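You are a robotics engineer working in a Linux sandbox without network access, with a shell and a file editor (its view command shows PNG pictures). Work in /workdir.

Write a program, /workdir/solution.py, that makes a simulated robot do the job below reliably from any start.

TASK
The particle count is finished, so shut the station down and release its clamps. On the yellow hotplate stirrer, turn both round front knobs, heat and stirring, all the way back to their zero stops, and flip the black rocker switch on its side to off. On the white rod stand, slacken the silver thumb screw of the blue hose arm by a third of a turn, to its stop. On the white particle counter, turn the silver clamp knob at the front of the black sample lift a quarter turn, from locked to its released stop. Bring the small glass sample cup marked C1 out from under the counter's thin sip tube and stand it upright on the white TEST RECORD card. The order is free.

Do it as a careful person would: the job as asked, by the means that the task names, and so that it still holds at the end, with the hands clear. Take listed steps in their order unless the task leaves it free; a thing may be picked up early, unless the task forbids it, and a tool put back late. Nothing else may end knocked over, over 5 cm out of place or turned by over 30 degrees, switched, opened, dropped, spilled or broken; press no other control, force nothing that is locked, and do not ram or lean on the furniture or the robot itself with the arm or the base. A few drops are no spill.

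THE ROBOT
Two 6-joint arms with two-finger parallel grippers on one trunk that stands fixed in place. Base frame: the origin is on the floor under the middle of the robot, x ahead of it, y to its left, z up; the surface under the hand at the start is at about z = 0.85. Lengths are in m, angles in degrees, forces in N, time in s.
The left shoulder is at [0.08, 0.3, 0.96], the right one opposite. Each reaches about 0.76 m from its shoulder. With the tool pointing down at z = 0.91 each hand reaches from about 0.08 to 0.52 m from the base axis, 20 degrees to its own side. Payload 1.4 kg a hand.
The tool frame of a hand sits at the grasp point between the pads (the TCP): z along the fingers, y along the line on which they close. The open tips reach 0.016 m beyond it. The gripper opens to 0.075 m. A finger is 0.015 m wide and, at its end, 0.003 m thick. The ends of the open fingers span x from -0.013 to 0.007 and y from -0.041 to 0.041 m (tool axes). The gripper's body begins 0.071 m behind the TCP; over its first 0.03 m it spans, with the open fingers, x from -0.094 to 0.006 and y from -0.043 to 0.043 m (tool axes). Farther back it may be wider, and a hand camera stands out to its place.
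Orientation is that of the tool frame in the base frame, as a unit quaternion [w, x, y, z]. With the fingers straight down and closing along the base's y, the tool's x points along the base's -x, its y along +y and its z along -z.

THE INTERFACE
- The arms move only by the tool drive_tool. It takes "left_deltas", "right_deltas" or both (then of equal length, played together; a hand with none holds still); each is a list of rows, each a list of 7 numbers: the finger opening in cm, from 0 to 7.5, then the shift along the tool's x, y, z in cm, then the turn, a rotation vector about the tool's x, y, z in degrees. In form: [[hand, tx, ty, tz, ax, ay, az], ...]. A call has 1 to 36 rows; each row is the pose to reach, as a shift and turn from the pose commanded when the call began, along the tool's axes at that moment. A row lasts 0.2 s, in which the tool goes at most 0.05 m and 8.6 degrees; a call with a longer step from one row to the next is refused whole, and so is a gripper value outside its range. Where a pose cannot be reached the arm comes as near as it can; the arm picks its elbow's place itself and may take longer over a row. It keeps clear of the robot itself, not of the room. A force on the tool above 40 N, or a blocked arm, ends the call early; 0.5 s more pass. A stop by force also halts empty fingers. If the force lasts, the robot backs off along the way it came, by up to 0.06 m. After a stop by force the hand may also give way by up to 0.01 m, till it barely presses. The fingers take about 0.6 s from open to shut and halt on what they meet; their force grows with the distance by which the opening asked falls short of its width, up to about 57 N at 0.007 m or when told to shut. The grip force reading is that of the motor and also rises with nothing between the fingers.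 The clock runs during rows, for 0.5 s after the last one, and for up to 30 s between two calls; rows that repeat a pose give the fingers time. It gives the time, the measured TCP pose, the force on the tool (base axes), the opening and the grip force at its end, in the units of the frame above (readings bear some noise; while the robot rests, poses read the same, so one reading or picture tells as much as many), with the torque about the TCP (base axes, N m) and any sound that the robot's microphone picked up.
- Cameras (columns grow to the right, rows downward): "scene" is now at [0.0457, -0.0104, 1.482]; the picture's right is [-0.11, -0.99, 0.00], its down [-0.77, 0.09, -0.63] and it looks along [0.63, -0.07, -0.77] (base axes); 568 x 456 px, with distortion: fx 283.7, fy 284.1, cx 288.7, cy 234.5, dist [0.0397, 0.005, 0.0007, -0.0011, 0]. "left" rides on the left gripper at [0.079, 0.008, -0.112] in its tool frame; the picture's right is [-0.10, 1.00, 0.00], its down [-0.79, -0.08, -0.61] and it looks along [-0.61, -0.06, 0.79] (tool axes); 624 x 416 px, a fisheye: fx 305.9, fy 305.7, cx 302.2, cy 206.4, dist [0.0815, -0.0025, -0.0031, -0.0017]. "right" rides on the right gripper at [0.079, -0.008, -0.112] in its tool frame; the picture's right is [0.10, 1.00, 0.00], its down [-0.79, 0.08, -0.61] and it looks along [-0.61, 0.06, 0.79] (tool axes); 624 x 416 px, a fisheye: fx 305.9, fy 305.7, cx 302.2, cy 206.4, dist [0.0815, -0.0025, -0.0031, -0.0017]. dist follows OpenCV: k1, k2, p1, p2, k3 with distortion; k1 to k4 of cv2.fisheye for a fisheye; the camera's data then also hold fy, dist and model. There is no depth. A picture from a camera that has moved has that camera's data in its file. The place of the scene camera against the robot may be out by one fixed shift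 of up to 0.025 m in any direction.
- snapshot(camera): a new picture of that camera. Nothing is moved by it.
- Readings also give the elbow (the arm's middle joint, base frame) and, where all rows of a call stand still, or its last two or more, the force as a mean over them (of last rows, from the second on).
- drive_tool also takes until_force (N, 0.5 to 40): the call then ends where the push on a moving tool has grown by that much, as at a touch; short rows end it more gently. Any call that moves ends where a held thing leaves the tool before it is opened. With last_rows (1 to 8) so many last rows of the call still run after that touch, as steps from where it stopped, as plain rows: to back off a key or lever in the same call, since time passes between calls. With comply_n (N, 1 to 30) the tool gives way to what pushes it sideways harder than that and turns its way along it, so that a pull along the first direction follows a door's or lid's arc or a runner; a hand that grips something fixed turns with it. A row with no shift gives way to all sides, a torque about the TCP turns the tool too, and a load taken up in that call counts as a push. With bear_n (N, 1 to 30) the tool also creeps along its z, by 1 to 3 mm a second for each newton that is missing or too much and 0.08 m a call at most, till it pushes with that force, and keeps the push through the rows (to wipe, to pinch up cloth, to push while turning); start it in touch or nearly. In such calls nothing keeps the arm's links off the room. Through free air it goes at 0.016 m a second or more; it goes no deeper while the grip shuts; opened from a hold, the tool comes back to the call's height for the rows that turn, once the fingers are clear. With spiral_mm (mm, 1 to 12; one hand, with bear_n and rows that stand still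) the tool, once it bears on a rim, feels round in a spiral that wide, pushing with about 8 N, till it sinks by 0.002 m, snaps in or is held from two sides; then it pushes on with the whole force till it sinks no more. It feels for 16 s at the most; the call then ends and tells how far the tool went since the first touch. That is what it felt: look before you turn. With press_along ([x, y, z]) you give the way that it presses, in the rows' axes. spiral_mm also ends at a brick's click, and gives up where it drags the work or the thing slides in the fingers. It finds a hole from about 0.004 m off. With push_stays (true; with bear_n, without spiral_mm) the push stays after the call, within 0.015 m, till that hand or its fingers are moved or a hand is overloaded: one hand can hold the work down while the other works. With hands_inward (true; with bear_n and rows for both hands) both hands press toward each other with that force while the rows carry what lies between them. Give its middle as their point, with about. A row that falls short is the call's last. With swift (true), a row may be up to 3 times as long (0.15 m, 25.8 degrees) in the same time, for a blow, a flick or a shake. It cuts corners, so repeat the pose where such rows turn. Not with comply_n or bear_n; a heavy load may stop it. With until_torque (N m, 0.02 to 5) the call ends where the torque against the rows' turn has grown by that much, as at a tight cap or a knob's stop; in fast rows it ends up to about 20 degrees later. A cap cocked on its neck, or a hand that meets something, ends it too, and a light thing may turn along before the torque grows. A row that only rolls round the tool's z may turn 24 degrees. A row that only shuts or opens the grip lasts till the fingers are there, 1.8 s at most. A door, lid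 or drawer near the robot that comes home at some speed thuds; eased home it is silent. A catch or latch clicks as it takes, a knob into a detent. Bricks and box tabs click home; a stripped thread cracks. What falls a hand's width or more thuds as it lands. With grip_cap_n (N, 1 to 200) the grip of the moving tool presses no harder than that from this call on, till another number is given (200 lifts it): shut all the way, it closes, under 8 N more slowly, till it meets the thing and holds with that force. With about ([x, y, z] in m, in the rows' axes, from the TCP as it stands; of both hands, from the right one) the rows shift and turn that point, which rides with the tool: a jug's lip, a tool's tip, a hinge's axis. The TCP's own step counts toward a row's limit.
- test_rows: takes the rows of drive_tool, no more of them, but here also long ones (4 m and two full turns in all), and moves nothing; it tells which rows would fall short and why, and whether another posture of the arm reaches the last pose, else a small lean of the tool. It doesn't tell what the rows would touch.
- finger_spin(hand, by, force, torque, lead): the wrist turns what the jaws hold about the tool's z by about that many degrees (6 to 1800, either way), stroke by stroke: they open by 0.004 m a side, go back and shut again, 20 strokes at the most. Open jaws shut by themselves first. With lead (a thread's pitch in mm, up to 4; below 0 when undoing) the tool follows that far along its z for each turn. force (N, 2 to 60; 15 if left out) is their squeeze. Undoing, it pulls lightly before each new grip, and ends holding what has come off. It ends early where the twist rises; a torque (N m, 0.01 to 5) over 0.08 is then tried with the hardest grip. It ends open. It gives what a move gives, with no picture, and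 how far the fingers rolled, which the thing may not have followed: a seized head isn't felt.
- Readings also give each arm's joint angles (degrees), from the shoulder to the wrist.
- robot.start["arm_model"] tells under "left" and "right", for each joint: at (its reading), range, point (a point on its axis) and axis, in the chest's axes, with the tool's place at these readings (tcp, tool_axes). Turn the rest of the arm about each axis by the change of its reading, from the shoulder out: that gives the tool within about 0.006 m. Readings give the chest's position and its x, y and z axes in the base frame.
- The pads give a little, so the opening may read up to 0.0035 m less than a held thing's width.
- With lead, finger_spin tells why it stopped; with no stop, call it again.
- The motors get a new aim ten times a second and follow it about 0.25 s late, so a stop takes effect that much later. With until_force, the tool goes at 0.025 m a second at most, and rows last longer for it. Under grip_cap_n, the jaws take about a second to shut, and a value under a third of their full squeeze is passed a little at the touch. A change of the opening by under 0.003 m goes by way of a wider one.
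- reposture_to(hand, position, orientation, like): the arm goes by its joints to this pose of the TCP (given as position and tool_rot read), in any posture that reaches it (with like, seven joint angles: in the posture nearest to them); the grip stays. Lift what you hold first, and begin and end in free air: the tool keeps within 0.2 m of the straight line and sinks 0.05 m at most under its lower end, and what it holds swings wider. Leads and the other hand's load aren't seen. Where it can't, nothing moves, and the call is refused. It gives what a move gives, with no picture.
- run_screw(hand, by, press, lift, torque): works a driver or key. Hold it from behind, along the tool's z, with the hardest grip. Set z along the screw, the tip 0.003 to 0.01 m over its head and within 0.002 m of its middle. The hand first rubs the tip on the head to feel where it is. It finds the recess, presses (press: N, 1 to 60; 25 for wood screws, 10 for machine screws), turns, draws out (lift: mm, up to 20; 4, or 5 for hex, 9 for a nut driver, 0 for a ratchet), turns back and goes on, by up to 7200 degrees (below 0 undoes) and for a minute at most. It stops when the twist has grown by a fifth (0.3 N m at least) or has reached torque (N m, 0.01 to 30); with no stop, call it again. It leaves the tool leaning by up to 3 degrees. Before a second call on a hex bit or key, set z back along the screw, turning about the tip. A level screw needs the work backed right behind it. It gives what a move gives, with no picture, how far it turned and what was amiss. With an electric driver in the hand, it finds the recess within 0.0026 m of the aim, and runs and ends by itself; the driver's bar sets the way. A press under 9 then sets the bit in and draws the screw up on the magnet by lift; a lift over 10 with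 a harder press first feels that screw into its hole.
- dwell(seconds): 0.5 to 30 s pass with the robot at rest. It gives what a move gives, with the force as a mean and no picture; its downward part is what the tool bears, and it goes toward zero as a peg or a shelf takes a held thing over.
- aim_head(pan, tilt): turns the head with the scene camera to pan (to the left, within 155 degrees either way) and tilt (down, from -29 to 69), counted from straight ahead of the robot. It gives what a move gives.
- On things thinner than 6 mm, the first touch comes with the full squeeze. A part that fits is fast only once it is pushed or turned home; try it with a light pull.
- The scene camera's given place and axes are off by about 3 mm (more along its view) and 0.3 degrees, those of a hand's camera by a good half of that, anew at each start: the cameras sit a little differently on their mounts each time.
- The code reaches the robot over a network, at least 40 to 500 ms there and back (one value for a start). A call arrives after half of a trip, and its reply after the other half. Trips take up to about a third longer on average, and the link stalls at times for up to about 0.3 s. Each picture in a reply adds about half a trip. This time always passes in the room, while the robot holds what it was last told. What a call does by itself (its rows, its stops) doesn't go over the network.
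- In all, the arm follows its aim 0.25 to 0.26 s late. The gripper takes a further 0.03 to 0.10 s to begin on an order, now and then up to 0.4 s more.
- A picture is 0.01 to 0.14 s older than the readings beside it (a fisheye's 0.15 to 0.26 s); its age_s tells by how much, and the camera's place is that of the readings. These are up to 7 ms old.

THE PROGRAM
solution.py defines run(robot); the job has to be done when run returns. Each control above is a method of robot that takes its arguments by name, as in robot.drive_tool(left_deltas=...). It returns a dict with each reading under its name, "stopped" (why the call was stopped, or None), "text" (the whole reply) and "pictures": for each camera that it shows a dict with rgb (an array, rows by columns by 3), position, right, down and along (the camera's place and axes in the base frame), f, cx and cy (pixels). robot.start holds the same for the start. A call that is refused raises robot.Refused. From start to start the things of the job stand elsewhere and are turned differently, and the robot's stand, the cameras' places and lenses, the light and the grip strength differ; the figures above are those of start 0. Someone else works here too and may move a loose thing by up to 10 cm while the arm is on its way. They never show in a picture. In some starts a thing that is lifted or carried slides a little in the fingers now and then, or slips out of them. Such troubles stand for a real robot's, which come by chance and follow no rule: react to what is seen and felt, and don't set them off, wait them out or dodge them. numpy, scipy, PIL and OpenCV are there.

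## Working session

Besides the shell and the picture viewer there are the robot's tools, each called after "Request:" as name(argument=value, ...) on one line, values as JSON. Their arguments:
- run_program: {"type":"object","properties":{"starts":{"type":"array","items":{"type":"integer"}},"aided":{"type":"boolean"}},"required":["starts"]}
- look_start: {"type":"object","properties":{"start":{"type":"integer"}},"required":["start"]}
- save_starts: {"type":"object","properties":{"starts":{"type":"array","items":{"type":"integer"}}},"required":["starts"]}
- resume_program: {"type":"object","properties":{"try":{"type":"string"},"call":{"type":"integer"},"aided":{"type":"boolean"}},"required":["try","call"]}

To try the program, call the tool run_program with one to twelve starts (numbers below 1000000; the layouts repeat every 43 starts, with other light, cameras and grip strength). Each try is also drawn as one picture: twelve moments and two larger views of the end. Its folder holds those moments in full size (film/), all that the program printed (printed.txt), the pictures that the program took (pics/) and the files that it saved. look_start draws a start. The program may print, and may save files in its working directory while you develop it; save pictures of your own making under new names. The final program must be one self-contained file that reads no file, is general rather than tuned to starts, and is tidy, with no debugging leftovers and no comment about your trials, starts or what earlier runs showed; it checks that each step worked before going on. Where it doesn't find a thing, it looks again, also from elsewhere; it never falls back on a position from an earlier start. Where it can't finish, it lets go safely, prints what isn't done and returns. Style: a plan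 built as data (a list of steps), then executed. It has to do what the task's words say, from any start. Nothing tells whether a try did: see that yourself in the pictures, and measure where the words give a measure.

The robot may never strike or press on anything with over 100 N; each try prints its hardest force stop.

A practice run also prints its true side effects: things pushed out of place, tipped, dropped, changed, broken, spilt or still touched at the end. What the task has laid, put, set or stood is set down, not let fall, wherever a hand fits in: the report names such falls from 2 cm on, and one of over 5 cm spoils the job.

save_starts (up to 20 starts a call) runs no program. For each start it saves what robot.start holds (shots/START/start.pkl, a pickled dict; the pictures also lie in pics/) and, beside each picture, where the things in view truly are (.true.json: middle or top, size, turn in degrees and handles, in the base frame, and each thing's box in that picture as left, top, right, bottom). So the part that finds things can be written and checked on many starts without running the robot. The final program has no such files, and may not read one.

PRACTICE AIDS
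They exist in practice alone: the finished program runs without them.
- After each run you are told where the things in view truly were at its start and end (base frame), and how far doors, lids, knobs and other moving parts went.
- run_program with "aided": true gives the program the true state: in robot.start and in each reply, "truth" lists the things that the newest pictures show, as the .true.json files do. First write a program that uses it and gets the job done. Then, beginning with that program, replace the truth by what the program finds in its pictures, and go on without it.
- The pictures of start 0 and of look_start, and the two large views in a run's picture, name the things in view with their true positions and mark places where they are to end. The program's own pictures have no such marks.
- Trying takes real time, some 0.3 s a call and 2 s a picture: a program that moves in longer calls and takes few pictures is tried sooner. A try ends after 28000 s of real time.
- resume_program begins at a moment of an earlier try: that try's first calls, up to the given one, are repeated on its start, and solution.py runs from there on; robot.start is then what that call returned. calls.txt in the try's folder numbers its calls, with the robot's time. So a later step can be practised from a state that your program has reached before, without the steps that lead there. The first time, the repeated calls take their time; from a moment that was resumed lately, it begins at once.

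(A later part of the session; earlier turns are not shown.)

```bash
cd /workdir && ls runs/044_start5012/pics | grep png | tr '\n' ' ' | cut -c1-3000; echo; ls runs/044_start5012/film; cat src/f_plans.py src/g_cell.py
```

```text
000_left.png 000_right.png 000_scene.png 007_scene.png 011_left.png 015_left.png 018_left.png 033_left.png 036_left.png 040_left.png 043_left.png 058_left.png 062_left.png 083_left.png 086_left.png 098_left.png 102_left.png 105_left.png 109_left.png 112_left.png 148_left.png 153_right.png 156_right.png 160_right.png 163_right.png 179_right.png 184_left.png 189_right.png 192_right.png 206_right.png 211_left.png 215_right.png 218_right.png 238_right.png 242_left.png 247_right.png 250_right.png 265_right.png 290_left.png 293_left.png 297_right.png 300_right.png 311_right.png 314_right.png 318_right.png 328_right.png 333_left.png 336_left.png 

00_0s.png
01_23s.png
02_49s.png
03_78s.png
04_105s.png
05_132s.png
06_163s.png
07_205s.png
08_265s.png
09_328s.png
10_409s.png
11_486s.png
# ---------------------------------------------------------------- choosing grasps

FINGER_GAP = 0.011
BRUSH = 0.002
NEAR, FAR = 0.03, 0.08


def strain(q):
    """The cost of postures near a joint limit, or so stretched that the tool is hard to place."""
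    room = joint_room(q)
    cost = 0.6 * np.maximum(12 - room, 0) + 0.03 * np.maximum(55 - q[..., 2], 0) ** 2
    return np.where(room > 0, cost, np.inf)


def tightness(gap, least=0.0):
    """The cost of passing a solid so closely."""
    return np.where(gap > least, 3000 * np.maximum(0.007 - gap, 0), np.inf)


def rate(arm, stages, opening, solids):
    """For moves given by their tool poses at some stages: the worst strain and the least clearance."""
    strains, gaps = np.zeros(len(stages[0])), np.full(len(stages[0]), AMPLE_GAP)
    for poses in stages:
        alive = np.flatnonzero(np.isfinite(strains) & (gaps > -2 * BRUSH))
        if len(alive):
            q = arm.joints(poses[alive])
            strains[alive] = np.maximum(strains[alive], strain(q))
            q, alive = q[np.isfinite(strains[alive])], alive[np.isfinite(strains[alive])]
        if len(alive):
            gaps[alive] = np.minimum(gaps[alive], arm.clearance(q, opening, solids))
    return strains, gaps


def cost_of(arm, stages, opening, solids, least_gap=0.0):
    strains, gaps = rate(arm, stages, opening, solids)
    return strains + tightness(gaps, least_gap)


def way_in(poses):
    """The stages of a straight way in along the fingers."""
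    return [drawn_back(poses, back) for back in (0, NEAR / 2, NEAR, FAR)]


@dataclass
class Stroke:
    """One grip on a dial: the tool's pose in the dial's frame, and how far it can turn."""
    hand: Hand
    grasp: np.ndarray
    degrees: float


def plan_stroke(cell, hands, dial, wanted, sink):
    """The best grip for turning a dial anticlockwise by up to `wanted` degrees and then
    lowering it by `sink`."""
    rolls = np.arange(180, -180, -5)
    grips = [(lean, tilt, short) for lean in dial.leans
             for tilt, short in ((0, 0.007), (0, 0.0105), (7, 0.009), (-7, 0.009))]
    solids = cell.solids(without=dial.name)
    best, best_cost = None, np.inf
    for hand, (lean, tilt, short) in product(hands, grips):
        style = 0.25 * abs(lean) + abs(tilt) + 1500 * (short - 0.007) + 2 * (hand is not cell.working)
        if style > best_cost:
            continue
        grasps = turn(Z, rolls) @ turn(Y, lean) @ turn(X, tilt) @ shift(0, 0, -short)
        poses = cell.pose(dial.device) @ dial.frame @ grasps
        turning = cost_of(hand.arm, [poses], dial.width, solids)
        if np.isinf(turning).all():
            continue
        entering = leaving = cost_of(hand.arm, way_in(poses), dial.width + 2 * FINGER_GAP, solids)
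        if sink:
            leaving = np.maximum(entering, cost_of(hand.arm, way_in(shift(0, 0, -sink) @ poses), 0, []))
        for count in range(int(np.ceil(wanted / 5)), 1, -1):
            costs = np.max([np.roll(turning, -k) for k in range(count + 1)], axis=0)
            costs += np.maximum(entering, np.roll(leaving, -count)) + style + 0.02 * np.abs(rolls - 2.5 * count)
            if 5 * count < wanted:
                costs += 15 + 0.45 * (wanted - 5 * count)
            first = np.argmin(costs)
            if costs[first] < best_cost:
                best, best_cost = Stroke(hand, grasps[first], min(5 * count, wanted)), costs[first]
    if best is None:
        raise Trouble(f"the {dial.name} is out of reach")
    return best


PRESS_GAP = 0.014
SWITCH_STANDOFF = np.array([-0.06, 0.055, 0.025])
LEAST_ELBOW = 30


@dataclass
class Press:
    """The tool's pose with the shut fingertips on the switch, from the point that they touch."""
    hand: Hand
    touch: np.ndarray

    def at(self, spot, easing):
        """The tool's pose for touching a spot. To keep the elbow bent, the fingers may
        slant up to `easing` degrees less."""
        poses = spot @ turn(Z, np.arange(easing + 1)) @ self.touch
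        poses = poses[self.hand.arm.joints(poses)[:, 2] > LEAST_ELBOW]
        if not len(poses):
            raise Trouble("the switch is out of reach")
        return poses[0]


def swing(arm, hotplate, distance):
    """The turn of the whole arm about its base that takes the fingers so far out from the switch.
    Unlike a straight move, it keeps their height."""
    lever = np.cross(Z, carry(hotplate, SWITCH_BUTTON) - arm.base[:3, 3]) @ hotplate[:3, 1]
    return arm.base @ turn(Z, np.degrees(distance / lever)) @ inverse(arm.base)


def finger_corners(section):
    """The corners of a section of the shut fingers."""
    z, back, front, thickness = FINGER[section]
    return np.array(list(product((back, front), (-thickness, thickness), [z])))


def plan_press(cell, hands):
    """The best pose for the press. The fingers must slant enough to leave the rocker's
    front half room to come out."""
    pitch, yaw, roll = grid(np.arange(10, 46, 2.5), np.arange(-50, -7, 2.5), np.arange(-100, 21, 20))
    turns = aim(pitch, yaw, roll)
    tip, flank = ((carry(turns, finger_corners(section)) @ ROCKER_FACING).min(1) for section in (0, 3))
    slant = np.degrees(np.arcsin((flank - tip) / (FINGER[0][0] - FINGER[3][0]) / 1.25))
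    inward = unit((-ROCKER_FACING @ turns[:, :3, :3])[:, :2])
    contact = np.c_[np.clip(0.009 * inward, *finger_corners(0)[[0, -1], :2]), np.full(len(turns), TIP_Z)]
    touches = turns @ shift(-contact)
    style = (0.4 * np.maximum(10 - slant, 0) ** 2 + 0.2 * np.abs(slant - 13)
             + 0.05 * np.hypot(pitch - 25, roll + 100))
    hotplate, choices = cell.pose("hotplate"), []
    spot = hotplate @ shift(SWITCH_BUTTON)
    for hand in hands:
        stages = [T @ touches for T in (spot @ shift(-0.012 * Z), spot @ shift(SWITCH_STANDOFF),
                                        swing(hand.arm, hotplate, PRESS_GAP) @ spot)]
        strains, gaps = rate(hand.arm, stages, 0, cell.solids())
        costs = style + strains + tightness(gaps + 0.004, 0.004)
        choices.append((costs.min(), Press(hand, touches[np.argmin(costs)])))
    cost, press = min(choices, key=lambda choice: choice[0])
    if np.isinf(cost):
        raise Trouble("the switch is out of reach")
    return press


LIFT_OFF = 0.002
# The cup goes low, but high enough to clear the card even if it slides down in the fingers.
CARRY_HEIGHT = 0.038
LONGEST_STRETCH = 0.07
PLATFORM_FRONT = np.array([-0.03, 0.099])


@dataclass
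class Haul:
    """A move of the cup: the tool's pose on the cup, and where the cup is to stand."""
    hand: Hand
    grasp: np.ndarray
    opening: float
    goal: np.ndarray
    to_card: bool


def on_platform(cell, cup):
    """Whether the cup stands on the lift's platform, or hangs over it."""
    foot = np.r_[cup[:2, 3], BENCH_Z + PLATFORM_Z / 2]
    return PLATFORM.placed(cell.pose("counter")).distance(foot) < 0


def card_middle(cell):
    return cell.pose("card")[:3, 3] + CARD_THICKNESS * Z


def plan_haul(cell, hands):
    """The best way to take the cup to the card, or first to a spot where it is easier to grip."""
    pitch, yaw, short, height = grid([22, 26, 30, 34, 38, 42, 48, 56, 68], np.arange(-78, 79, 6),
                                     [0.002, 0.007, 0.011], [0.024, 0.02])
    grasps = turn(Z, yaw) @ shift(-short[:, None] * X + height[:, None] * Z) @ aim(pitch)
    style = 0.15 * np.abs(pitch - 48) + 40000 * short ** 2 + 250 * (0.024 - height)
    counter, cup, card = cell.pose("counter"), cell.pose("cup"), card_middle(cell)
    choices = []
    for hand, opening in product(hands, (FULL_OPENING, 0.069, 0.064)):
        costs = (cost_of(hand.arm, way_in(cup @ grasps), opening, cell.solids(without="cup"), -BRUSH)
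                 + style + 100 * (FULL_OPENING - opening) + tightness(opening / 2 - CUP_RADIUS) / 2
                 + 0.05 * np.abs(hand.arm.joints(cup @ grasps)[:, 4]))
        choices += [(costs[k], hand, grasps[k], opening) for k in np.flatnonzero(np.isfinite(costs))]
    choices = sorted(choices, key=lambda choice: choice[0])[:150]
    goals = [(0, card)]
    front = carry(counter, [*PLATFORM_FRONT, PLATFORM_Z])
    if on_platform(cell, cup) and np.linalg.norm(front - cup[:3, 3]) > 0.015:
        goals.append((10, front))
    goals += [(40 + 40 * part, np.r_[(card + part * (cup[:3, 3] - card))[:2], BENCH_Z]) for part in (0.25, 0.5)]
    best, best_cost = None, np.inf
    for detour, goal in goals:
        for cost, hand, grasp, opening in choices:
            if cost + detour > best_cost:
                break
            extra, _ = plan_way(cell, hand, cup, grasp, goal)
            if cost + detour + extra < best_cost:
                best, best_cost = Haul(hand, grasp, opening, goal, goal is card), cost + detour + extra
    if best is None:
        raise Trouble("the cup cannot be taken to the card")
    return best


def raised(cup):
    return shift(0, 0, BENCH_Z + CARRY_HEIGHT - cup[2, 3]) @ cup


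def plan_way(cell, hand, cup, grasp, goal):
    """The cost of an upright carry to just over `goal`, and the cup's poses at the stops on
    the way; no stops where there is no way."""
    arm, solids, counter = hand.arm, cell.solids(without="cup"), cell.pose("counter")
    lifted, end = shift(0, 0, LIFT_OFF) @ cup, shift(goal - cup[:3, 3]) @ cup
    if on_platform(cell, end):
        stops = [lifted, shift(0, 0, LIFT_OFF) @ end]
        return (0.0, stops) if way_is_clear(arm, stops + [end], grasp, solids) else (np.inf, [])
    way_out = [raised(cup)]
    if on_platform(cell, cup):
        out = shift(-(carry(inverse(counter), cup[:3, 3])[0] + 0.064 + CUP_RADIUS) * counter[:3, 0])
        way_out = [lifted, out @ lifted, out @ raised(cup)]
    twists = np.arange(-120, 121, 10)
    ends = end @ turn(Z, twists)
    costs = 0.05 * np.abs(twists) + cost_of(
        arm, [ends @ grasp, drawn_back(ends @ grasp, 0.06)], FULL_OPENING, solids)
    for k in [k for k in np.argsort(costs)[:3] if np.isfinite(costs[k])]:
        stops = [*way_out, *between(way_out[-1], raised(ends[k]), LONGEST_STRETCH, angle=40)]
        if way_is_clear(arm, stops, grasp, solids):
            return costs[k], stops
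    return np.inf, []


def way_is_clear(arm, way, grasp, solids):
    cups = np.concatenate([between(a, b, 0.015) for a, b in zip(way, way[1:])])
    if np.isinf(cost_of(arm, [cups @ grasp], 2 * CUP_RADIUS, solids, -2 * BRUSH)).any():
        return False
    skin = carry(cups, np.r_[ring(CUP_RADIUS, 0.005)[::10], ring(CUP_RADIUS, 0.03)[::10]])
    return all(solid.distance(skin).min() > 0 for solid in solids)


def plan_views(cell, hand, pose, sight):
    """Tool poses from which the hand camera sees a thing well, each with its cost."""
    pitch, yaw, roll, back = grid(
        sight.pitch + np.array([0, 12, -12, 24, -24]), np.arange(-60, 61, 15),
        [0, 25, -25], sight.back + np.array([0, 0.04, 0.08, -0.03]))
    poses = pose @ shift(sight.point) @ aim(pitch, yaw, roll) @ shift(-back[:, None] * Z)
    strains, gap = rate(hand.arm, [poses], FULL_OPENING, cell.solids())
    wanted_gap = 0.04 if hand.has_seen else 0.065
    costs = (0.5 * np.abs(pitch - sight.pitch) + 0.35 * np.abs(yaw) + 0.3 * np.abs(roll) + strains
             + 200 * np.abs(back - sight.back) + 1500 * np.maximum(wanted_gap - gap, 0))
    views = []
    for k in np.argsort(costs):
        if len(views) < 4 and np.isfinite(costs[k]) and gap[k] > 0.65 * wanted_gap and all(
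                np.linalg.norm(rotvec(inverse(T) @ poses[k])) > 20 for _, T in views):
            views.append((costs[k], poses[k]))
    return views


# ---------------------------------------------------------------- the robot and its looking

# How far outward the arms are parked, and how the head is turned from its first pan and tilt.
OVERVIEWS = [(25, 0, 0), (-30, 0, 0), (25, 25, -6), (25, -25, -6), (25, 0, -20), (-30, 55, -6), (-30, -55, -6)]
CUP_SPREAD = standing(0.016, 0.1, height=0.0015)
CARD_SPREAD = standing(0.018, 1.5)


class Cell:
    """The robot, its latest readings, and what it believes about the things."""

    def __init__(self, robot):
        self.robot = robot
        self.reading = robot.start
        self.first_gaze = self.gaze = tuple(robot.start["head pan, tilt"])
        self.belief = Belief()
        self.hands = [Hand(self, side) for side in SIDES]
        self.working = None
        self.screw_turned = 0.0

    def call(self, control, **arguments):
        try:
            self.reading = getattr(self.robot, control)(**arguments)
        except self.robot.Refused as refusal:
            raise Trouble(f"{control} was refused: {refusal}") from refusal

    def pose(self, name):
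        return self.belief.pose(name)

    def solids(self, without=None):
        """Everything known that an arm has to keep clear of."""
        solids = [BENCH, TRUNK]
        for name in self.belief.origin:
            pose = self.pose(name)
            solids += [solid.placed(pose) for solid in SOLIDS[name] if solid.name != without]
            if name == "stand":
                solids.append(STAND_FOOT.placed(on_bench(*pose[:2, 3], heading(pose))))
        return solids

    def use(self, hand):
        """Let a hand work next; the other one is parked first."""
        for other in self.hands:
            if other is not hand:
                other.park()
        self.working = hand

    def picture(self, hand=None):
        """A picture from a hand's camera, or else from the head's."""
        camera = hand.side if hand else "scene"
        self.call("dwell", seconds=0.5)
        picture = Picture(camera, self.robot.snapshot(camera=camera)["pictures"][camera])
        if hand:
            picture.ride_on(hand.reported, hand.joints, hand.read("opening"))
        self.belief.take_in(picture)
        for other in self.hands:
            if other is not hand:
                centres, radii = other.arm.balls(other.joints, other.read("opening"))
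                picture.hide_balls(centres[0], radii)
        return picture

    def overviews(self):
        """One head picture after another, with the arms and the head placed anew for each."""
        for outward, pan, tilt in OVERVIEWS:
            for hand in self.hands:
                hand.park(outward)
            gaze = self.first_gaze[0] + pan, self.first_gaze[1] + tilt
            if gaze != self.gaze:
                self.call("aim_head", pan=gaze[0], tilt=gaze[1])
                self.belief.blur(self.belief.part["scene"], 0.3 * HEAD_SPREAD)
                self.gaze = gaze
            yield self.picture()

    def cup_spots(self, middle, reach):
        """Poses spread over the platform and the bench, at which to look for the cup."""
        counter = self.pose("counter")
        steps = 0.07 * np.arange(-(reach // 0.07), reach // 0.07 + 1)
        return np.array([counter @ shift(-0.007, y, PLATFORM_Z) for y in (0.06, 0.12)] + [
            on_bench(middle[0] + x, middle[1] + y, heading(counter)) @ shift(0, 0, CARD_THICKNESS / 2)
            for x, y in product(steps, steps)])

    def makes_out(self, picture, name):
        """Whether a picture shows a thing where it was, or not far off; the belief learns from it."""
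        belief = self.belief
        if name == "card":
            x, y, yaw = grid(*[(-0.09, 0, 0.09)] * 2, np.arange(0, 360, 9))
            spots = self.pose(name) @ shift(np.c_[x, y, 0 * x]) @ turn(Z, yaw)
            return (belief.search(picture, name, [self.pose(name)], standing(0.008, 3))
                    or belief.search(picture, name, spots, CARD_SPREAD))
        if name != "cup":
            return belief.observe(picture, name) or belief.observe(picture, name, doubt=1.0)
        middle = self.pose(name if name in belief.origin else "counter")[:3, 3]
        return belief.search(picture, name, self.cup_spots(middle, 0.15), CUP_SPREAD)

    def measure(self, hand, name):
        """Measure a thing with a hand's camera, from where the hand is."""
        picture = self.picture(hand)
        if not self.makes_out(picture, name):
            raise Trouble(f"the {name} is not to be seen from the {hand.side} hand")
        hand.has_seen.add(name)
        return picture

    def inspect(self, name, read=None, hands=None):
        """Measure a thing from one place after another, until that and `read(picture)` succeed."""
        views = [(cost + 10 * (hand is not self.working), hand, T) for hand in hands or self.hands
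                 for cost, T in plan_views(self, hand, self.viewpoint(name), SIGHTS[name])]
        reason = "it is out of reach"
        for _, hand, T in sorted(views, key=lambda view: view[0])[:2 if name == "card" else 4]:
            try:
                self.use(hand)
                hand.grip = FULL_OPENING
                hand.go_to(T)
                picture = self.measure(hand, name)
                return read(picture) if read else None
            except Trouble as trouble:
                reason = trouble
        raise Trouble(f"no good look at the {name}: {reason}")

    def viewpoint(self, name):
        """The frame from which a thing is looked at; the card has no front of its own."""
        pose = self.pose(name)
        return on_bench(*pose[:2, 3], heading(self.pose("counter"))) if name == "card" else pose

    def prepared(self, name, plan, *arguments):
        """A plan for one of the hands, made after that hand has had a look at the thing."""
        choice = plan(self, self.hands, *arguments)
        if name not in choice.hand.has_seen:
            self.inspect(name, hands=[choice.hand])
            choice = plan(self, [choice.hand], *arguments)
        self.use(choice.hand)
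        return choice
```

```bash
cd /workdir && grep -n " r " runs/045_start5012/printed.txt | cut -c1-190 | head -70; grep -n "plan_haul\|TROUBLE\|ARM\|FIT right" runs/045_start5012/printed.txt | cut -c1-200
```

```text
2:  2    3.2 r survey>glide                             lag [-0.6 -0.8 -1.4] rot [0.  0.  0.1] el 79 op 74.5 F [-0.8, 0.0, -0.9] z 0.9636
4:  4    9.4 r survey>overviews>park>travel             lag [-1.3  1.6  1.7] rot [-0.2 -0.1 -0. ] el 128 op 74.5 F [1.2, 0.2, 2.0] z 1.0522
111:119  198.1 r move_cup>find_cup>inspect>go_to>travel   lag [-1.1 -1.4  0.9] rot [-0.2  0.4  0. ] el 109 op 74.5 F [-1.5, -0.3, -1.7] z 0.9779
115:122  203.7 r move_cup>find_card>inspect>go_to>travel  lag [ 1.2  0.5 -1.3] rot [ 0.  -0.2 -0.3] el 51 op 74.5 F [-8.1, -9.2, -3.9] z 0.9507
121:125  212.5 r move_cup>haul_cup>reach>go_to>travel     lag [-1.2  0.5 -2.3] rot [0.4 0.2 0. ] el 115 op 74.5 F [2.8, 1.8, -1.1] z 0.9294
124:128  216.7 r move_cup>haul_cup>reach>settle>glide     lag [-0.6 -0.6  0.4] rot [-0.1  0.1  0.1] el 110 op 74.5 F [-4.5, -1.1, 0.8] z 0.9110
127:131  220.6 r move_cup>haul_cup>reach>settle>glide     lag [ 0.7 -0.7  1.3] rot [-0.1 -0.2  0.2] el 109 op 74.5 F [-4.5, -1.4, -0.7] z 0.9071
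128:132  222.0 r move_cup>haul_cup>reach>settle>glide     lag [-2.3  1.8  0.1] rot [-0.2  0.2  0.1] el 106 op 74.6 F [-7.7, -0.9, 1.4] z 0.8967
130:138  229.9 r move_cup>haul_cup>squeeze                lag [2.1 5.1 0.6] rot [-0.8 -0.  -0.4] el 105 op 55.5 F [-13.4, 1.5, 2.0] z 0.8968
131:139  230.9 r move_cup>haul_cup>carry_cup>settle>glide lag [ 0.  -0.1 -1.3] rot [-0.  0.  0.] el 105 op 55.5 F [-11.9, 1.0, -2.4] z 0.8975
132:140  232.6 r move_cup>haul_cup>carry_cup>settle>glide lag [10.  -9.4  0.5] rot [ 1.  -0.7  0.8] el 107 op 55.5 F [3.9, 1.9, -1.4] z 0.8987
134:143  235.6 r _cup>haul_cup>lower_until_it_rests>glide lag [0.  0.2 2.4] rot [ 0.  -0.3  0.3] el 109 op 55.5 F [1.9, 0.2, 2.6] z 0.8977
135:145  238.4 r move_cup>haul_cup>let_go                 lag [-0.3  0.1 -0.4] rot [-0.1 -0.  -0.1] el 109 op 74.9 F [2.5, 0.9, -0.5] z 0.8979
136:146  240.2 r move_cup>haul_cup>let_go                 lag [0.  0.8 3.3] rot [-0.6 -0.1  0.3] el 116 op 74.9 F [6.5, 3.0, -1.5] z 0.9316
137:147  242.3 r move_cup>find_cup>inspect>go_to>travel   lag [-1.7 -0.7 -2.2] rot [0.2 0.1 0.3] el 88 op 74.9 F [-0.1, 0.6, -2.7] z 0.9964
140:150  248.1 r ve_cup>find_card>inspect>use>park>travel lag [-0.2  1.9  4.3] rot [ 0.1 -0.5 -0. ] el 127 op 74.9 F [1.4, 0.9, 1.8] z 1.0502
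147:155  261.7 r move_cup>haul_cup>reach>go_to>travel     lag [-0.2 -2.7 -2.5] rot [-0.2  0.3 -0.1] el 111 op 74.9 F [-3.1, -1.3, -0.1] z 0.9476
150:158  265.5 r move_cup>haul_cup>reach>settle>glide     lag [-1.   0.3  0.1] rot [-0.1  0.5  0.1] el 105 op 74.9 F [-3.6, -1.9, -1.1] z 0.9163
153:161  269.0 r move_cup>haul_cup>reach>settle>glide     lag [ 0.2  0.3 -0.1] rot [-0.1 -0.2 -0.1] el 104 op 74.9 F [-4.9, -2.6, -0.2] z 0.9098
154:162  270.4 r move_cup>haul_cup>reach>settle>glide     lag [1.5 0.2 2.3] rot [ 0.2 -0.4  0.1] el 101 op 74.9 F [-5.1, -1.1, 0.7] z 0.8982
156:165  275.5 r move_cup>haul_cup>squeeze                lag [0.5 0.4 0.6] rot [ 0.  -0.3 -0. ] el 101 op 54.6 F [-2.6, -0.9, 1.3] z 0.8956
157:166  276.5 r move_cup>haul_cup>carry_cup>settle>glide lag [ 0.   0.2 -1.4] rot [ 0.  0. -0.] el 101 op 54.6 F [1.2, 0.1, -2.2] z 0.8962
158:167  278.5 r move_cup>haul_cup>carry_cup>settle>glide lag [-4.3 -1.  -3. ] rot [0.2 1.1 0.1] el 118 op 54.6 F [4.0, 0.6, -1.1] z 0.8947
160:169  280.8 r move_cup>haul_cup>carry_cup>settle>glide lag [0.8 0.4 0.4] rot [-0.1  0.1  0.1] el 116 op 54.6 F [1.1, 1.1, -3.3] z 0.9116
161:170  282.8 r move_cup>haul_cup>carry_cup>settle>glide lag [ 0.8 -0.6  0. ] rot [-0.1 -0.3 -0.3] el 109 op 54.6 F [-3.7, -3.4, -1.2] z 0.9113
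162:171  284.8 r move_cup>haul_cup>carry_cup>settle>glide lag [ 0.5 -0.6 -0. ] rot [ 0.3 -0.3 -0.2] el 97 op 54.6 F [-3.9, -3.5, -1.1] z 0.9112
163:172  286.7 r move_cup>haul_cup>carry_cup>settle>glide lag [ 0.2 -0.6  0.1] rot [-0.   0.3  0.2] el 82 op 54.6 F [-4.4, -4.6, -0.6] z 0.9113
164:173  288.7 r move_cup>haul_cup>carry_cup>settle>glide lag [-1.2  1.8  0.3] rot [-0.   0.3 -0. ] el 59 op 54.6 F [-4.4, -7.8, -1.2] z 0.9115
167:176  291.8 r move_cup>haul_cup>carry_cup>settle>glide lag [ 0.   0.1 -0.2] rot [ 0. -0. -0.] el 59 op 54.6 F [-2.9, -5.7, -1.9] z 0.9110
168:177  292.8 r move_cup>haul_cup>carry_cup>settle>glide lag [ 0.9 -1.  -0.9] rot [ 0.2 -0.   0. ] el 56 op 54.6 F [-5.3, -7.7, -1.1] z 0.9103
169:178  293.8 r _cup>haul_cup>lower_until_it_rests>glide lag [-0.   0.5 -0.1] rot [-0.2 -0.  -0.1] el 56 op 54.6 F [0.5, -0.1, 1.0] z 0.9072
170:179  294.8 r _cup>haul_cup>lower_until_it_rests>glide lag [-0.2  0.1  1.1] rot [-0.2 -0.  -0.1] el 57 op 54.6 F [0.3, 0.9, 1.7] z 0.9054
171:180  295.8 r _cup>haul_cup>lower_until_it_rests>glide lag [-0.3  0.  -1.7] rot [-0.1  0.  -0.2] el 58 op 54.6 F [0.2, 0.6, 1.2] z 0.8996
172:181  296.7 r _cup>haul_cup>lower_until_it_rests>glide lag [-0.3  0.  -1. ] rot [-0.2 -0.  -0.1] el 58 op 54.6 F [-0.2, 0.6, 1.4] z 0.8973
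173:182  297.7 r _cup>haul_cup>lower_until_it_rests>glide lag [-0.2  0.6 -0.3] rot [-0.   0.  -0.1] el 58 op 54.6 F [0.4, -0.2, 1.8] z 0.8950
174:183  298.7 r _cup>haul_cup>lower_until_it_rests>glide lag [-0.2  0.4  0.4] rot [-0.2 -0.  -0.1] el 59 op 54.6 F [0.3, 0.2, 0.4] z 0.8927
175:184  299.7 r _cup>haul_cup>lower_until_it_rests>glide lag [-0.9  0.5  0.1] rot [-0.2 -0.  -0.1] el 60 op 54.6 F [0.4, -0.1, 0.9] z 0.8894
176:185  300.7 r _cup>haul_cup>lower_until_it_rests>glide lag [-0.5  0.5  0.7] rot [-0.2 -0.  -0.1] el 60 op 54.6 F [0.6, -0.8, 1.6] z 0.8870
177:186  301.6 r _cup>haul_cup>lower_until_it_rests>glide lag [-0.3  0.7  1.8] rot [-0.1 -0.2 -0.1] el 60 op 54.6 F [0.1, 0.0, 0.4] z 0.8850
178:187  302.6 r _cup>haul_cup>lower_until_it_rests>glide lag [-0.8  0.5  0.3] rot [-0.2 -0.  -0.1] el 61 op 54.6 F [1.2, 0.7, 1.4] z 0.8806
179:188  303.6 r _cup>haul_cup>lower_until_it_rests>glide lag [-1.   0.3  0. ] rot [-0.   0.  -0.1] el 61 op 54.6 F [1.5, 0.7, 1.9] z 0.8773
180:189  304.6 r _cup>haul_cup>lower_until_it_rests>glide lag [-0.5  1.   2.3] rot [-0.2 -0.3  0.1] el 62 op 54.6 F [-0.4, 0.5, 2.0] z 0.8765
181:191  307.4 r move_cup>haul_cup>let_go                 lag [-0.1  0.2  0.2] rot [-0.1  0.1 -0.1] el 62 op 74.8 F [-0.9, -1.6, -0.9] z 0.8772
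182:192  309.1 r move_cup>haul_cup>let_go                 lag [0.4 1.1 0.6] rot [-0.4 -0.3 -0. ] el 72 op 74.8 F [6.0, 9.0, 0.7] z 0.9239
183:193  314.8 r ove_cup>find_cup>inspect>use>park>travel lag [-2.4  0.1  1.4] rot [-0.2 -0.8  0.3] el 128 op 74.8 F [1.1, 0.5, 2.1] z 1.0472
193:201  332.0 r lease_clamp>turn_dial>reach>go_to>travel lag [-1.8  0.2 -3.3] rot [0.6 0.5 0.1] el 151 op 62.6 F [-0.8, -1.1, 2.6] z 0.9130
195:204  335.5 r lease_clamp>turn_dial>reach>settle>glide lag [1.5 0.4 1.6] rot [-0.5 -0.3 -0. ] el 141 op 62.6 F [-0.8, -1.2, 0.3] z 0.9081
197:207  338.5 r lease_clamp>turn_dial>reach>settle>glide lag [-0.5  0.4 -0.6] rot [-0.1 -0.2 -0.3] el 140 op 62.6 F [-1.8, -0.4, 0.8] z 0.9043
198:208  339.9 r lease_clamp>turn_dial>reach>settle>glide lag [0.  0.4 0.6] rot [ 0.1  0.  -0.2] el 135 op 62.6 F [-2.9, 0.7, 1.8] z 0.9017
199:209  342.6 r release_clamp>turn_dial>squeeze          lag [ 0.5  0.4 -0.1] rot [-0.1  0.2  0. ] el 135 op 43.6 F [-3.3, -1.7, 1.8] z 0.9016
200:210  346.8 r release_clamp>turn_dial                  lag [ 0.1 -1.8  2.2] rot [-0.2 -0.   0.6] el 127 op 43.6 F [-2.7, -2.1, 0.6] z 0.9045
201:212  349.6 r release_clamp>turn_dial>let_go           lag [-1.3 -0.1 -2.1] rot [-0.   0.7  0. ] el 127 op 61.7 F [0.6, 0.4, -1.6] z 0.9028
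202:213  351.4 r release_clamp>turn_dial>let_go           lag [0.  0.  0.7] rot [-0.2 -0.3 -0. ] el 138 op 61.7 F [6.5, 1.1, -0.9] z 0.9332
204:214  353.5 r release_clamp>inspect>go_to>travel       lag [0.7 0.3 0.2] rot [ 0.  -0.   0.1] el 110 op 74.6 F [-1.7, 1.6, -0.6] z 0.9758
208:217  357.4 r lease_clamp>turn_dial>reach>go_to>travel lag [-0.4  0.3 -0.5] rot [ 0.1  0.2 -0.2] el 144 op 62.7 F [2.8, 1.1, -0.6] z 0.9361
210:220  360.8 r lease_clamp>turn_dial>reach>settle>glide lag [-1.9 -0.4 -0.9] rot [-0.1  0.2  0.1] el 137 op 62.7 F [-3.4, 0.2, 0.7] z 0.9147
212:223  363.6 r lease_clamp>turn_dial>reach>settle>glide lag [0.4 0.7 0.6] rot [-0.3 -0.3  0. ] el 135 op 62.7 F [-3.9, -1.2, 0.2] z 0.9124
213:224  365.0 r lease_clamp>turn_dial>reach>settle>glide lag [ 0.8  0.2 -0.1] rot [ 0.3 -0.   0.1] el 131 op 62.7 F [-3.2, -1.5, 0.3] z 0.9028
214:225  367.8 r release_clamp>turn_dial>squeeze          lag [2.  1.7 2.8] rot [-0.5 -0.3  0. ] el 130 op 43.9 F [-2.0, -0.5, 2.3] z 0.9056
215:226  369.6 r release_clamp>turn_dial                  lag [1.7 0.8 0.2] rot [-0.7  0.1  2.5] el 128 op 44.0 F [-1.7, -2.4, 0.3] z 0.9030
216:228  372.3 r release_clamp>turn_dial>let_go           lag [-0.3 -0.1 -0.4] rot [-0.   0.1 -0. ] el 128 op 62.2 F [-1.7, -0.1, -1.3] z 0.9029
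217:229  374.1 r release_clamp>turn_dial>let_go           lag [ 0.5  0.3 -0.1] rot [ 0.  -0.3 -0.2] el 139 op 62.2 F [3.1, -0.8, -1.9] z 0.9333
219:230  375.8 r release_clamp>inspect>go_to>travel       lag [ 0.1  0.3 -0. ] rot [-0.3 -0.1 -0. ] el 110 op 75.2 F [-2.0, -1.5, -1.8] z 0.9757
222:233  380.9 r ove_cup>find_cup>inspect>use>park>travel lag [-3.6  1.9  1.9] rot [ 0.5 -0.1  0.3] el 128 op 75.2 F [0.2, 0.7, 2.2] z 1.0480
112:121   FIT right counter ok 0.67 124 m2 0.5 step [ 7.6 -2.8  6.7  0.  -1.9 -0.8] n 1 0.8s
113:121   FIT right cup ok 0.83 111 m2 0.3 step [ 8.8  2.1  0.3  0.  -0.1  0.1] n 27 0.4s
114:121   FIT right cup ok 0.83 111 m2 0.0 step [ 0.2  0.   0.2  0.  -0.1  0. ] n 1 0.2s
116:124   FIT right card BAD 0.06  14 m2 2.2 step [-3.3 14.6 -2.   0.3  0.  -0.1] n 1 0.5s
117:124   FIT right card ok 0.56 112 m2 3.1 step [27.2  1.7  4.   0.1 -0.2 -0.4] n 360 3.1s
118:124   FIT right card ok 0.56 113 m2 0.8 step [ 0.1  0.1  3.8  0.3 -0.1  0. ] n 1 0.4s
120:124   RES plan_haul right [ 0.85 -0.28 -0.44] op 0.075 card False cup in C [0.002 0.062 0.024] 0.8s
122:127   FIT right cup ok 0.68  78 m2 1.1 step [ 7.9 -1.5  2.2  0.  -0.5 -0.2] n 27 1.1s
123:127   FIT right cup ok 0.68  78 m2 0.7 step [ 0.   0.   2.2  0.1 -0.5 -0.2] n 1 0.2s
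125:130   FIT right cup ok 0.51  60 m2 0.3 step [ 8.6 -1.8  0.5 -0.   0.   0. ] n 27 1.2s
126:130   FIT right cup ok 0.51  60 m2 0.0 step [ 0.1 -0.   0.5  0.   0.  -0. ] n 1 0.3s
138:149   FIT right cup ok 0.79 106 m2 5.6 step [-20.   35.1   0.2   0.1   0.    0.3] n 27 0.6s
139:149   FIT right cup ok 0.79 106 m2 0.0 step [-0.4 -0.   0.5  0.1  0.   0. ] n 1 0.2s
145:153   RES plan_haul right [ 0.73  0.15 -0.67] op 0.075 card True cup in C [-0.028  0.095  0.024] 0.8s
148:157   FIT right cup ok 0.82 110 m2 3.0 step [-19.6 -21.4   0.    0.1  -0.1  -0.2] n 27 0.7s
149:157   FIT right cup ok 0.82 111 m2 0.1 step [-0.2 -0.1  0.1  0.1 -0.1  0. ] n 1 0.2s
151:160   FIT right cup ok 0.78  98 m2 3.0 step [-19.6 -21.1  -0.2   0.1  -0.1  -0.2] n 27 1.0s
152:160   FIT right cup ok 0.78  98 m2 0.1 step [-0.1 -0.  -0.2  0.1 -0.1  0. ] n 1 0.3s
165:175   FIT right card ok 0.59 126 m2 1.5 step [-3.1 10.   0.9  0.2  0.1  0.7] n 1 0.5s
166:175   FIT right card ok 0.59 125 m2 0.2 step [-0.1  0.   1.   0.2  0.1  0. ] n 1 0.3s
194:203   FIT right counter ok 0.56 126 m2 0.8 step [-0.9 -0.4 -1.  -0.2 -0.4  0.2] n 1 0.6s
196:206   FIT right counter ok 0.54 107 m2 0.4 step [ 0.4  0.7  0.4 -0.  -0.1  0. ] n 1 0.7s
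205:216   FIT right counter ok 0.71 132 m2 2.2 step [-0.  -2.6 -0.1 -0.2  0.1 -0.5] n 1 0.5s
209:219   FIT right counter ok 0.56 112 m2 2.9 step [ 0.8 -1.8  2.   0.1 -0.2 -0.3] n 1 0.6s
211:222   FIT right counter ok 0.53  83 m2 0.5 step [ 0.5 -0.6  0.4  0.1 -0.1  0. ] n 1 0.6s
220:232   FIT right counter ok 0.72 135 m2 0.9 step [-0.7  1.  -0.7 -0.1  0.2  0.1] n 1 0.5s
231:ARM left [-1.   0.4 -0.1 -0.2 -0.1  0.   0.   0.1 -0.   0.1  0.3 -1.4]
232:ARM right [ 0.8  0.5  1.  -0.2 -0.1  0.   0.   0.3  0.   1.9 -0.7  0. ]
```

```bash
cd /workdir && cat > solution.py <<'E'
def run(robot):
    print(robot.start["text"][:900])
    robot.snapshot(camera="right")
    robot.snapshot(camera="scene")
E
python - <<'E'
from PIL import Image
ims=[Image.open('/workdir/runs/044_start5012/pics/%s_right.png'%n) for n in ('160','163','189','192','215','218')]
W=Image.new('RGB',(624*2,416*3))
for i,m in enumerate(ims): W.paste(m,(624*(i%2),416*(i//2)))
W.save('/workdir/view/b.png')
E
```

```text
(no output)
```

Request:
resume_program(try="044_start5012", call=148)

```text
start 5012: the program ran to its end; ended at 242 s after 2 calls; force stops 2, the hardest at 40 N; side effects: none; picture: runs/046_start5012/film.png
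truly, at the start (base frame, m): heat knob middle [0.548, 0.341, 0.901], turned to 120.0 degrees (shut 0.0, open 270.0); stirring knob middle [0.551, 0.257, 0.901], turned to 135.0 degrees (shut 0.0, open 270.0); stirrer power switch middle [0.675, 0.411, 0.902], turned to 13.0 degrees (shut -13.0, open 13.0); arm thumb screw middle [0.655, 0.142, 1.152], turned to 0.0 degrees (shut 0.0, open 120.0); lift clamp knob middle [0.543, -0.244, 0.902], turned to 0.0 degrees (shut 0.0, open 90.0); sample cup middle [0.587, -0.182, 0.892], turned 13.0 degrees; test record card middle [0.479, 0.128, 0.851], turned 8.0 degrees; system key middle [0.518, -0.432, 0.873], slid to -0.0 (shut 0.0, open 0.003); letter z key middle [0.537, -0.429, 0.874], slid to -0.0 (shut 0.0, open 0.003); alt key middle [0.521, -0.45, 0.873], slid to -0.0 (shut 0.0, open 0.003); letter x key middle [0.539, -0.448, 0.874], slid to -0.0 (shut 0.0, open 0.003); sample lift middle [0.584, -0.202, 0.884], slid to -0.0 (shut 0.0, open 0.035); letter c key middle [0.542, -0.467, 0.874], slid to -0.0 (shut 0.0, open 0.003); escape key middle [0.605, -0.377, 0.882], slid to -0.0 (shut 0.0, open 0.003); letter d key middle [0.559, -0.455, 0.876], slid to -0.0 (shut 0.0, open 0.003); letter e key middle [0.577, -0.448, 0.878], slid to -0.0 (shut 0.0, open 0.003)
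truly, at the end (base frame, m): heat knob middle [0.548, 0.341, 0.901], turned to 0.0 degrees (shut 0.0, open 270.0); stirring knob middle [0.551, 0.257, 0.901], turned to 0.0 degrees (shut 0.0, open 270.0); stirrer power switch middle [0.676, 0.411, 0.902], turned to -13.0 degrees (shut -13.0, open 13.0); arm thumb screw middle [0.655, 0.142, 1.084], turned to 120.0 degrees (shut 0.0, open 120.0); lift clamp knob middle [0.543, -0.244, 0.902], turned to 0.0 degrees (shut 0.0, open 90.0); sample cup middle [0.587, -0.182, 0.892], turned 13.0 degrees; test record card middle [0.479, 0.128, 0.851], turned 8.0 degrees; sample lift middle [0.584, -0.202, 0.884], slid to -0.0 (shut 0.0, open 0.035); escape key middle [0.605, -0.377, 0.882], slid to -0.0 (shut 0.0, open 0.003); grave key middle [0.588, -0.38, 0.88], slid to -0.0 (shut 0.0, open 0.003); tab key middle [0.57, -0.387, 0.878], slid to -0.0 (shut 0.0, open 0.003); caps lock key middle [0.551, -0.391, 0.876], slid to -0.0 (shut 0.0, open 0.003); f one key middle [0.607, -0.396, 0.882], slid to -0.0 (shut 0.0, open 0.003); one key middle [0.59, -0.398, 0.88], slid to -0.0 (shut 0.0, open 0.003); control key middle [0.513, -0.392, 0.873], slid to -0.0 (shut 0.0, open 0.003); shift key middle [0.533, -0.399, 0.874], slid to -0.0 (shut 0.0, open 0.003)
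truly, parts that move: heat knob turns from 0 (shut) to 270 (open) degrees: 120 at the start, -0 to 120.1 on the way, 0 at the end; stirring knob turns from 0 (shut) to 270 (open) degrees: 135 at the start, -0 to 135 on the way, 0 at the end; stirrer power switch turns from -13 (shut) to 13 (open) degrees: 13 at the start, -13 to 13 on the way, -13 at the end; arm thumb screw turns from 0 (shut) to 120 (open) degrees: 0 at the start, 0 to 120 on the way, 120 at the end; lift clamp knob turns from 0 (shut) to 90 (open) degrees: 0 at the start, 0 to 0 on the way, 0 at the end; system key slides from 0 (shut) to 3 (open) mm: -0 at the start, -0 to -0 on the way, -0 at the end; letter z key slides from 0 (shut) to 3 (open) mm: -0 at the start, -0 to -0 on the way, -0 at the end; alt key slides from 0 (shut) to 3 (open) mm: -0 at the start, -0 to -0 on the way, -0 at the end
time: 241.6
left_position: [0.25, 0.3899, 1.0512]
left_tool_rot: [0.414, -0.197, 0.884, 0.095]
left_wrist_force: [0.0, 0.4, -0.1]
left_ft_torque: [0.04, 0.03, -0.05]
left_opening: 0.0751
left_grasp_force: 0.0
left_joint angles: [-25.2, -48.2, 0.0, 127.9, 50.0, 90.1, -0.2]
left_elbow: [-0.1022, 0.2234, 1.1362]
right_position: [0.5704, -0.1771, 0.9087]
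right_tool_rot: [0.49, 0.137, 0.858, -0.074]
right_wrist_force: [-0.1, 0.2, 0.8]
right_ft_torque: [-0.01, 0.01, 0.01]
right_opening: 0.0745
right_grasp_force: 0.1
right_joint angles: [21.9, 28.0, 0.0, 103.4, -3.9, 123.3, 23.3]
right_elbow: [0.1928, -0.2452, 1.1932]
right joints allow a turn about the tool's z of: [90.0, -140.0]
chest position: [0.0001, 0.0001, 0.9602]
chest axes: [[1.0, 0.0, 0.0], [0.0, 1.0, 0.0], [0.0, 0.0, 1.0]]
head pan, tilt: [13.1, 45.7]
stops so far: 2, the hardest at 40 N
stopped in row 3 (right hand): the force on th
```

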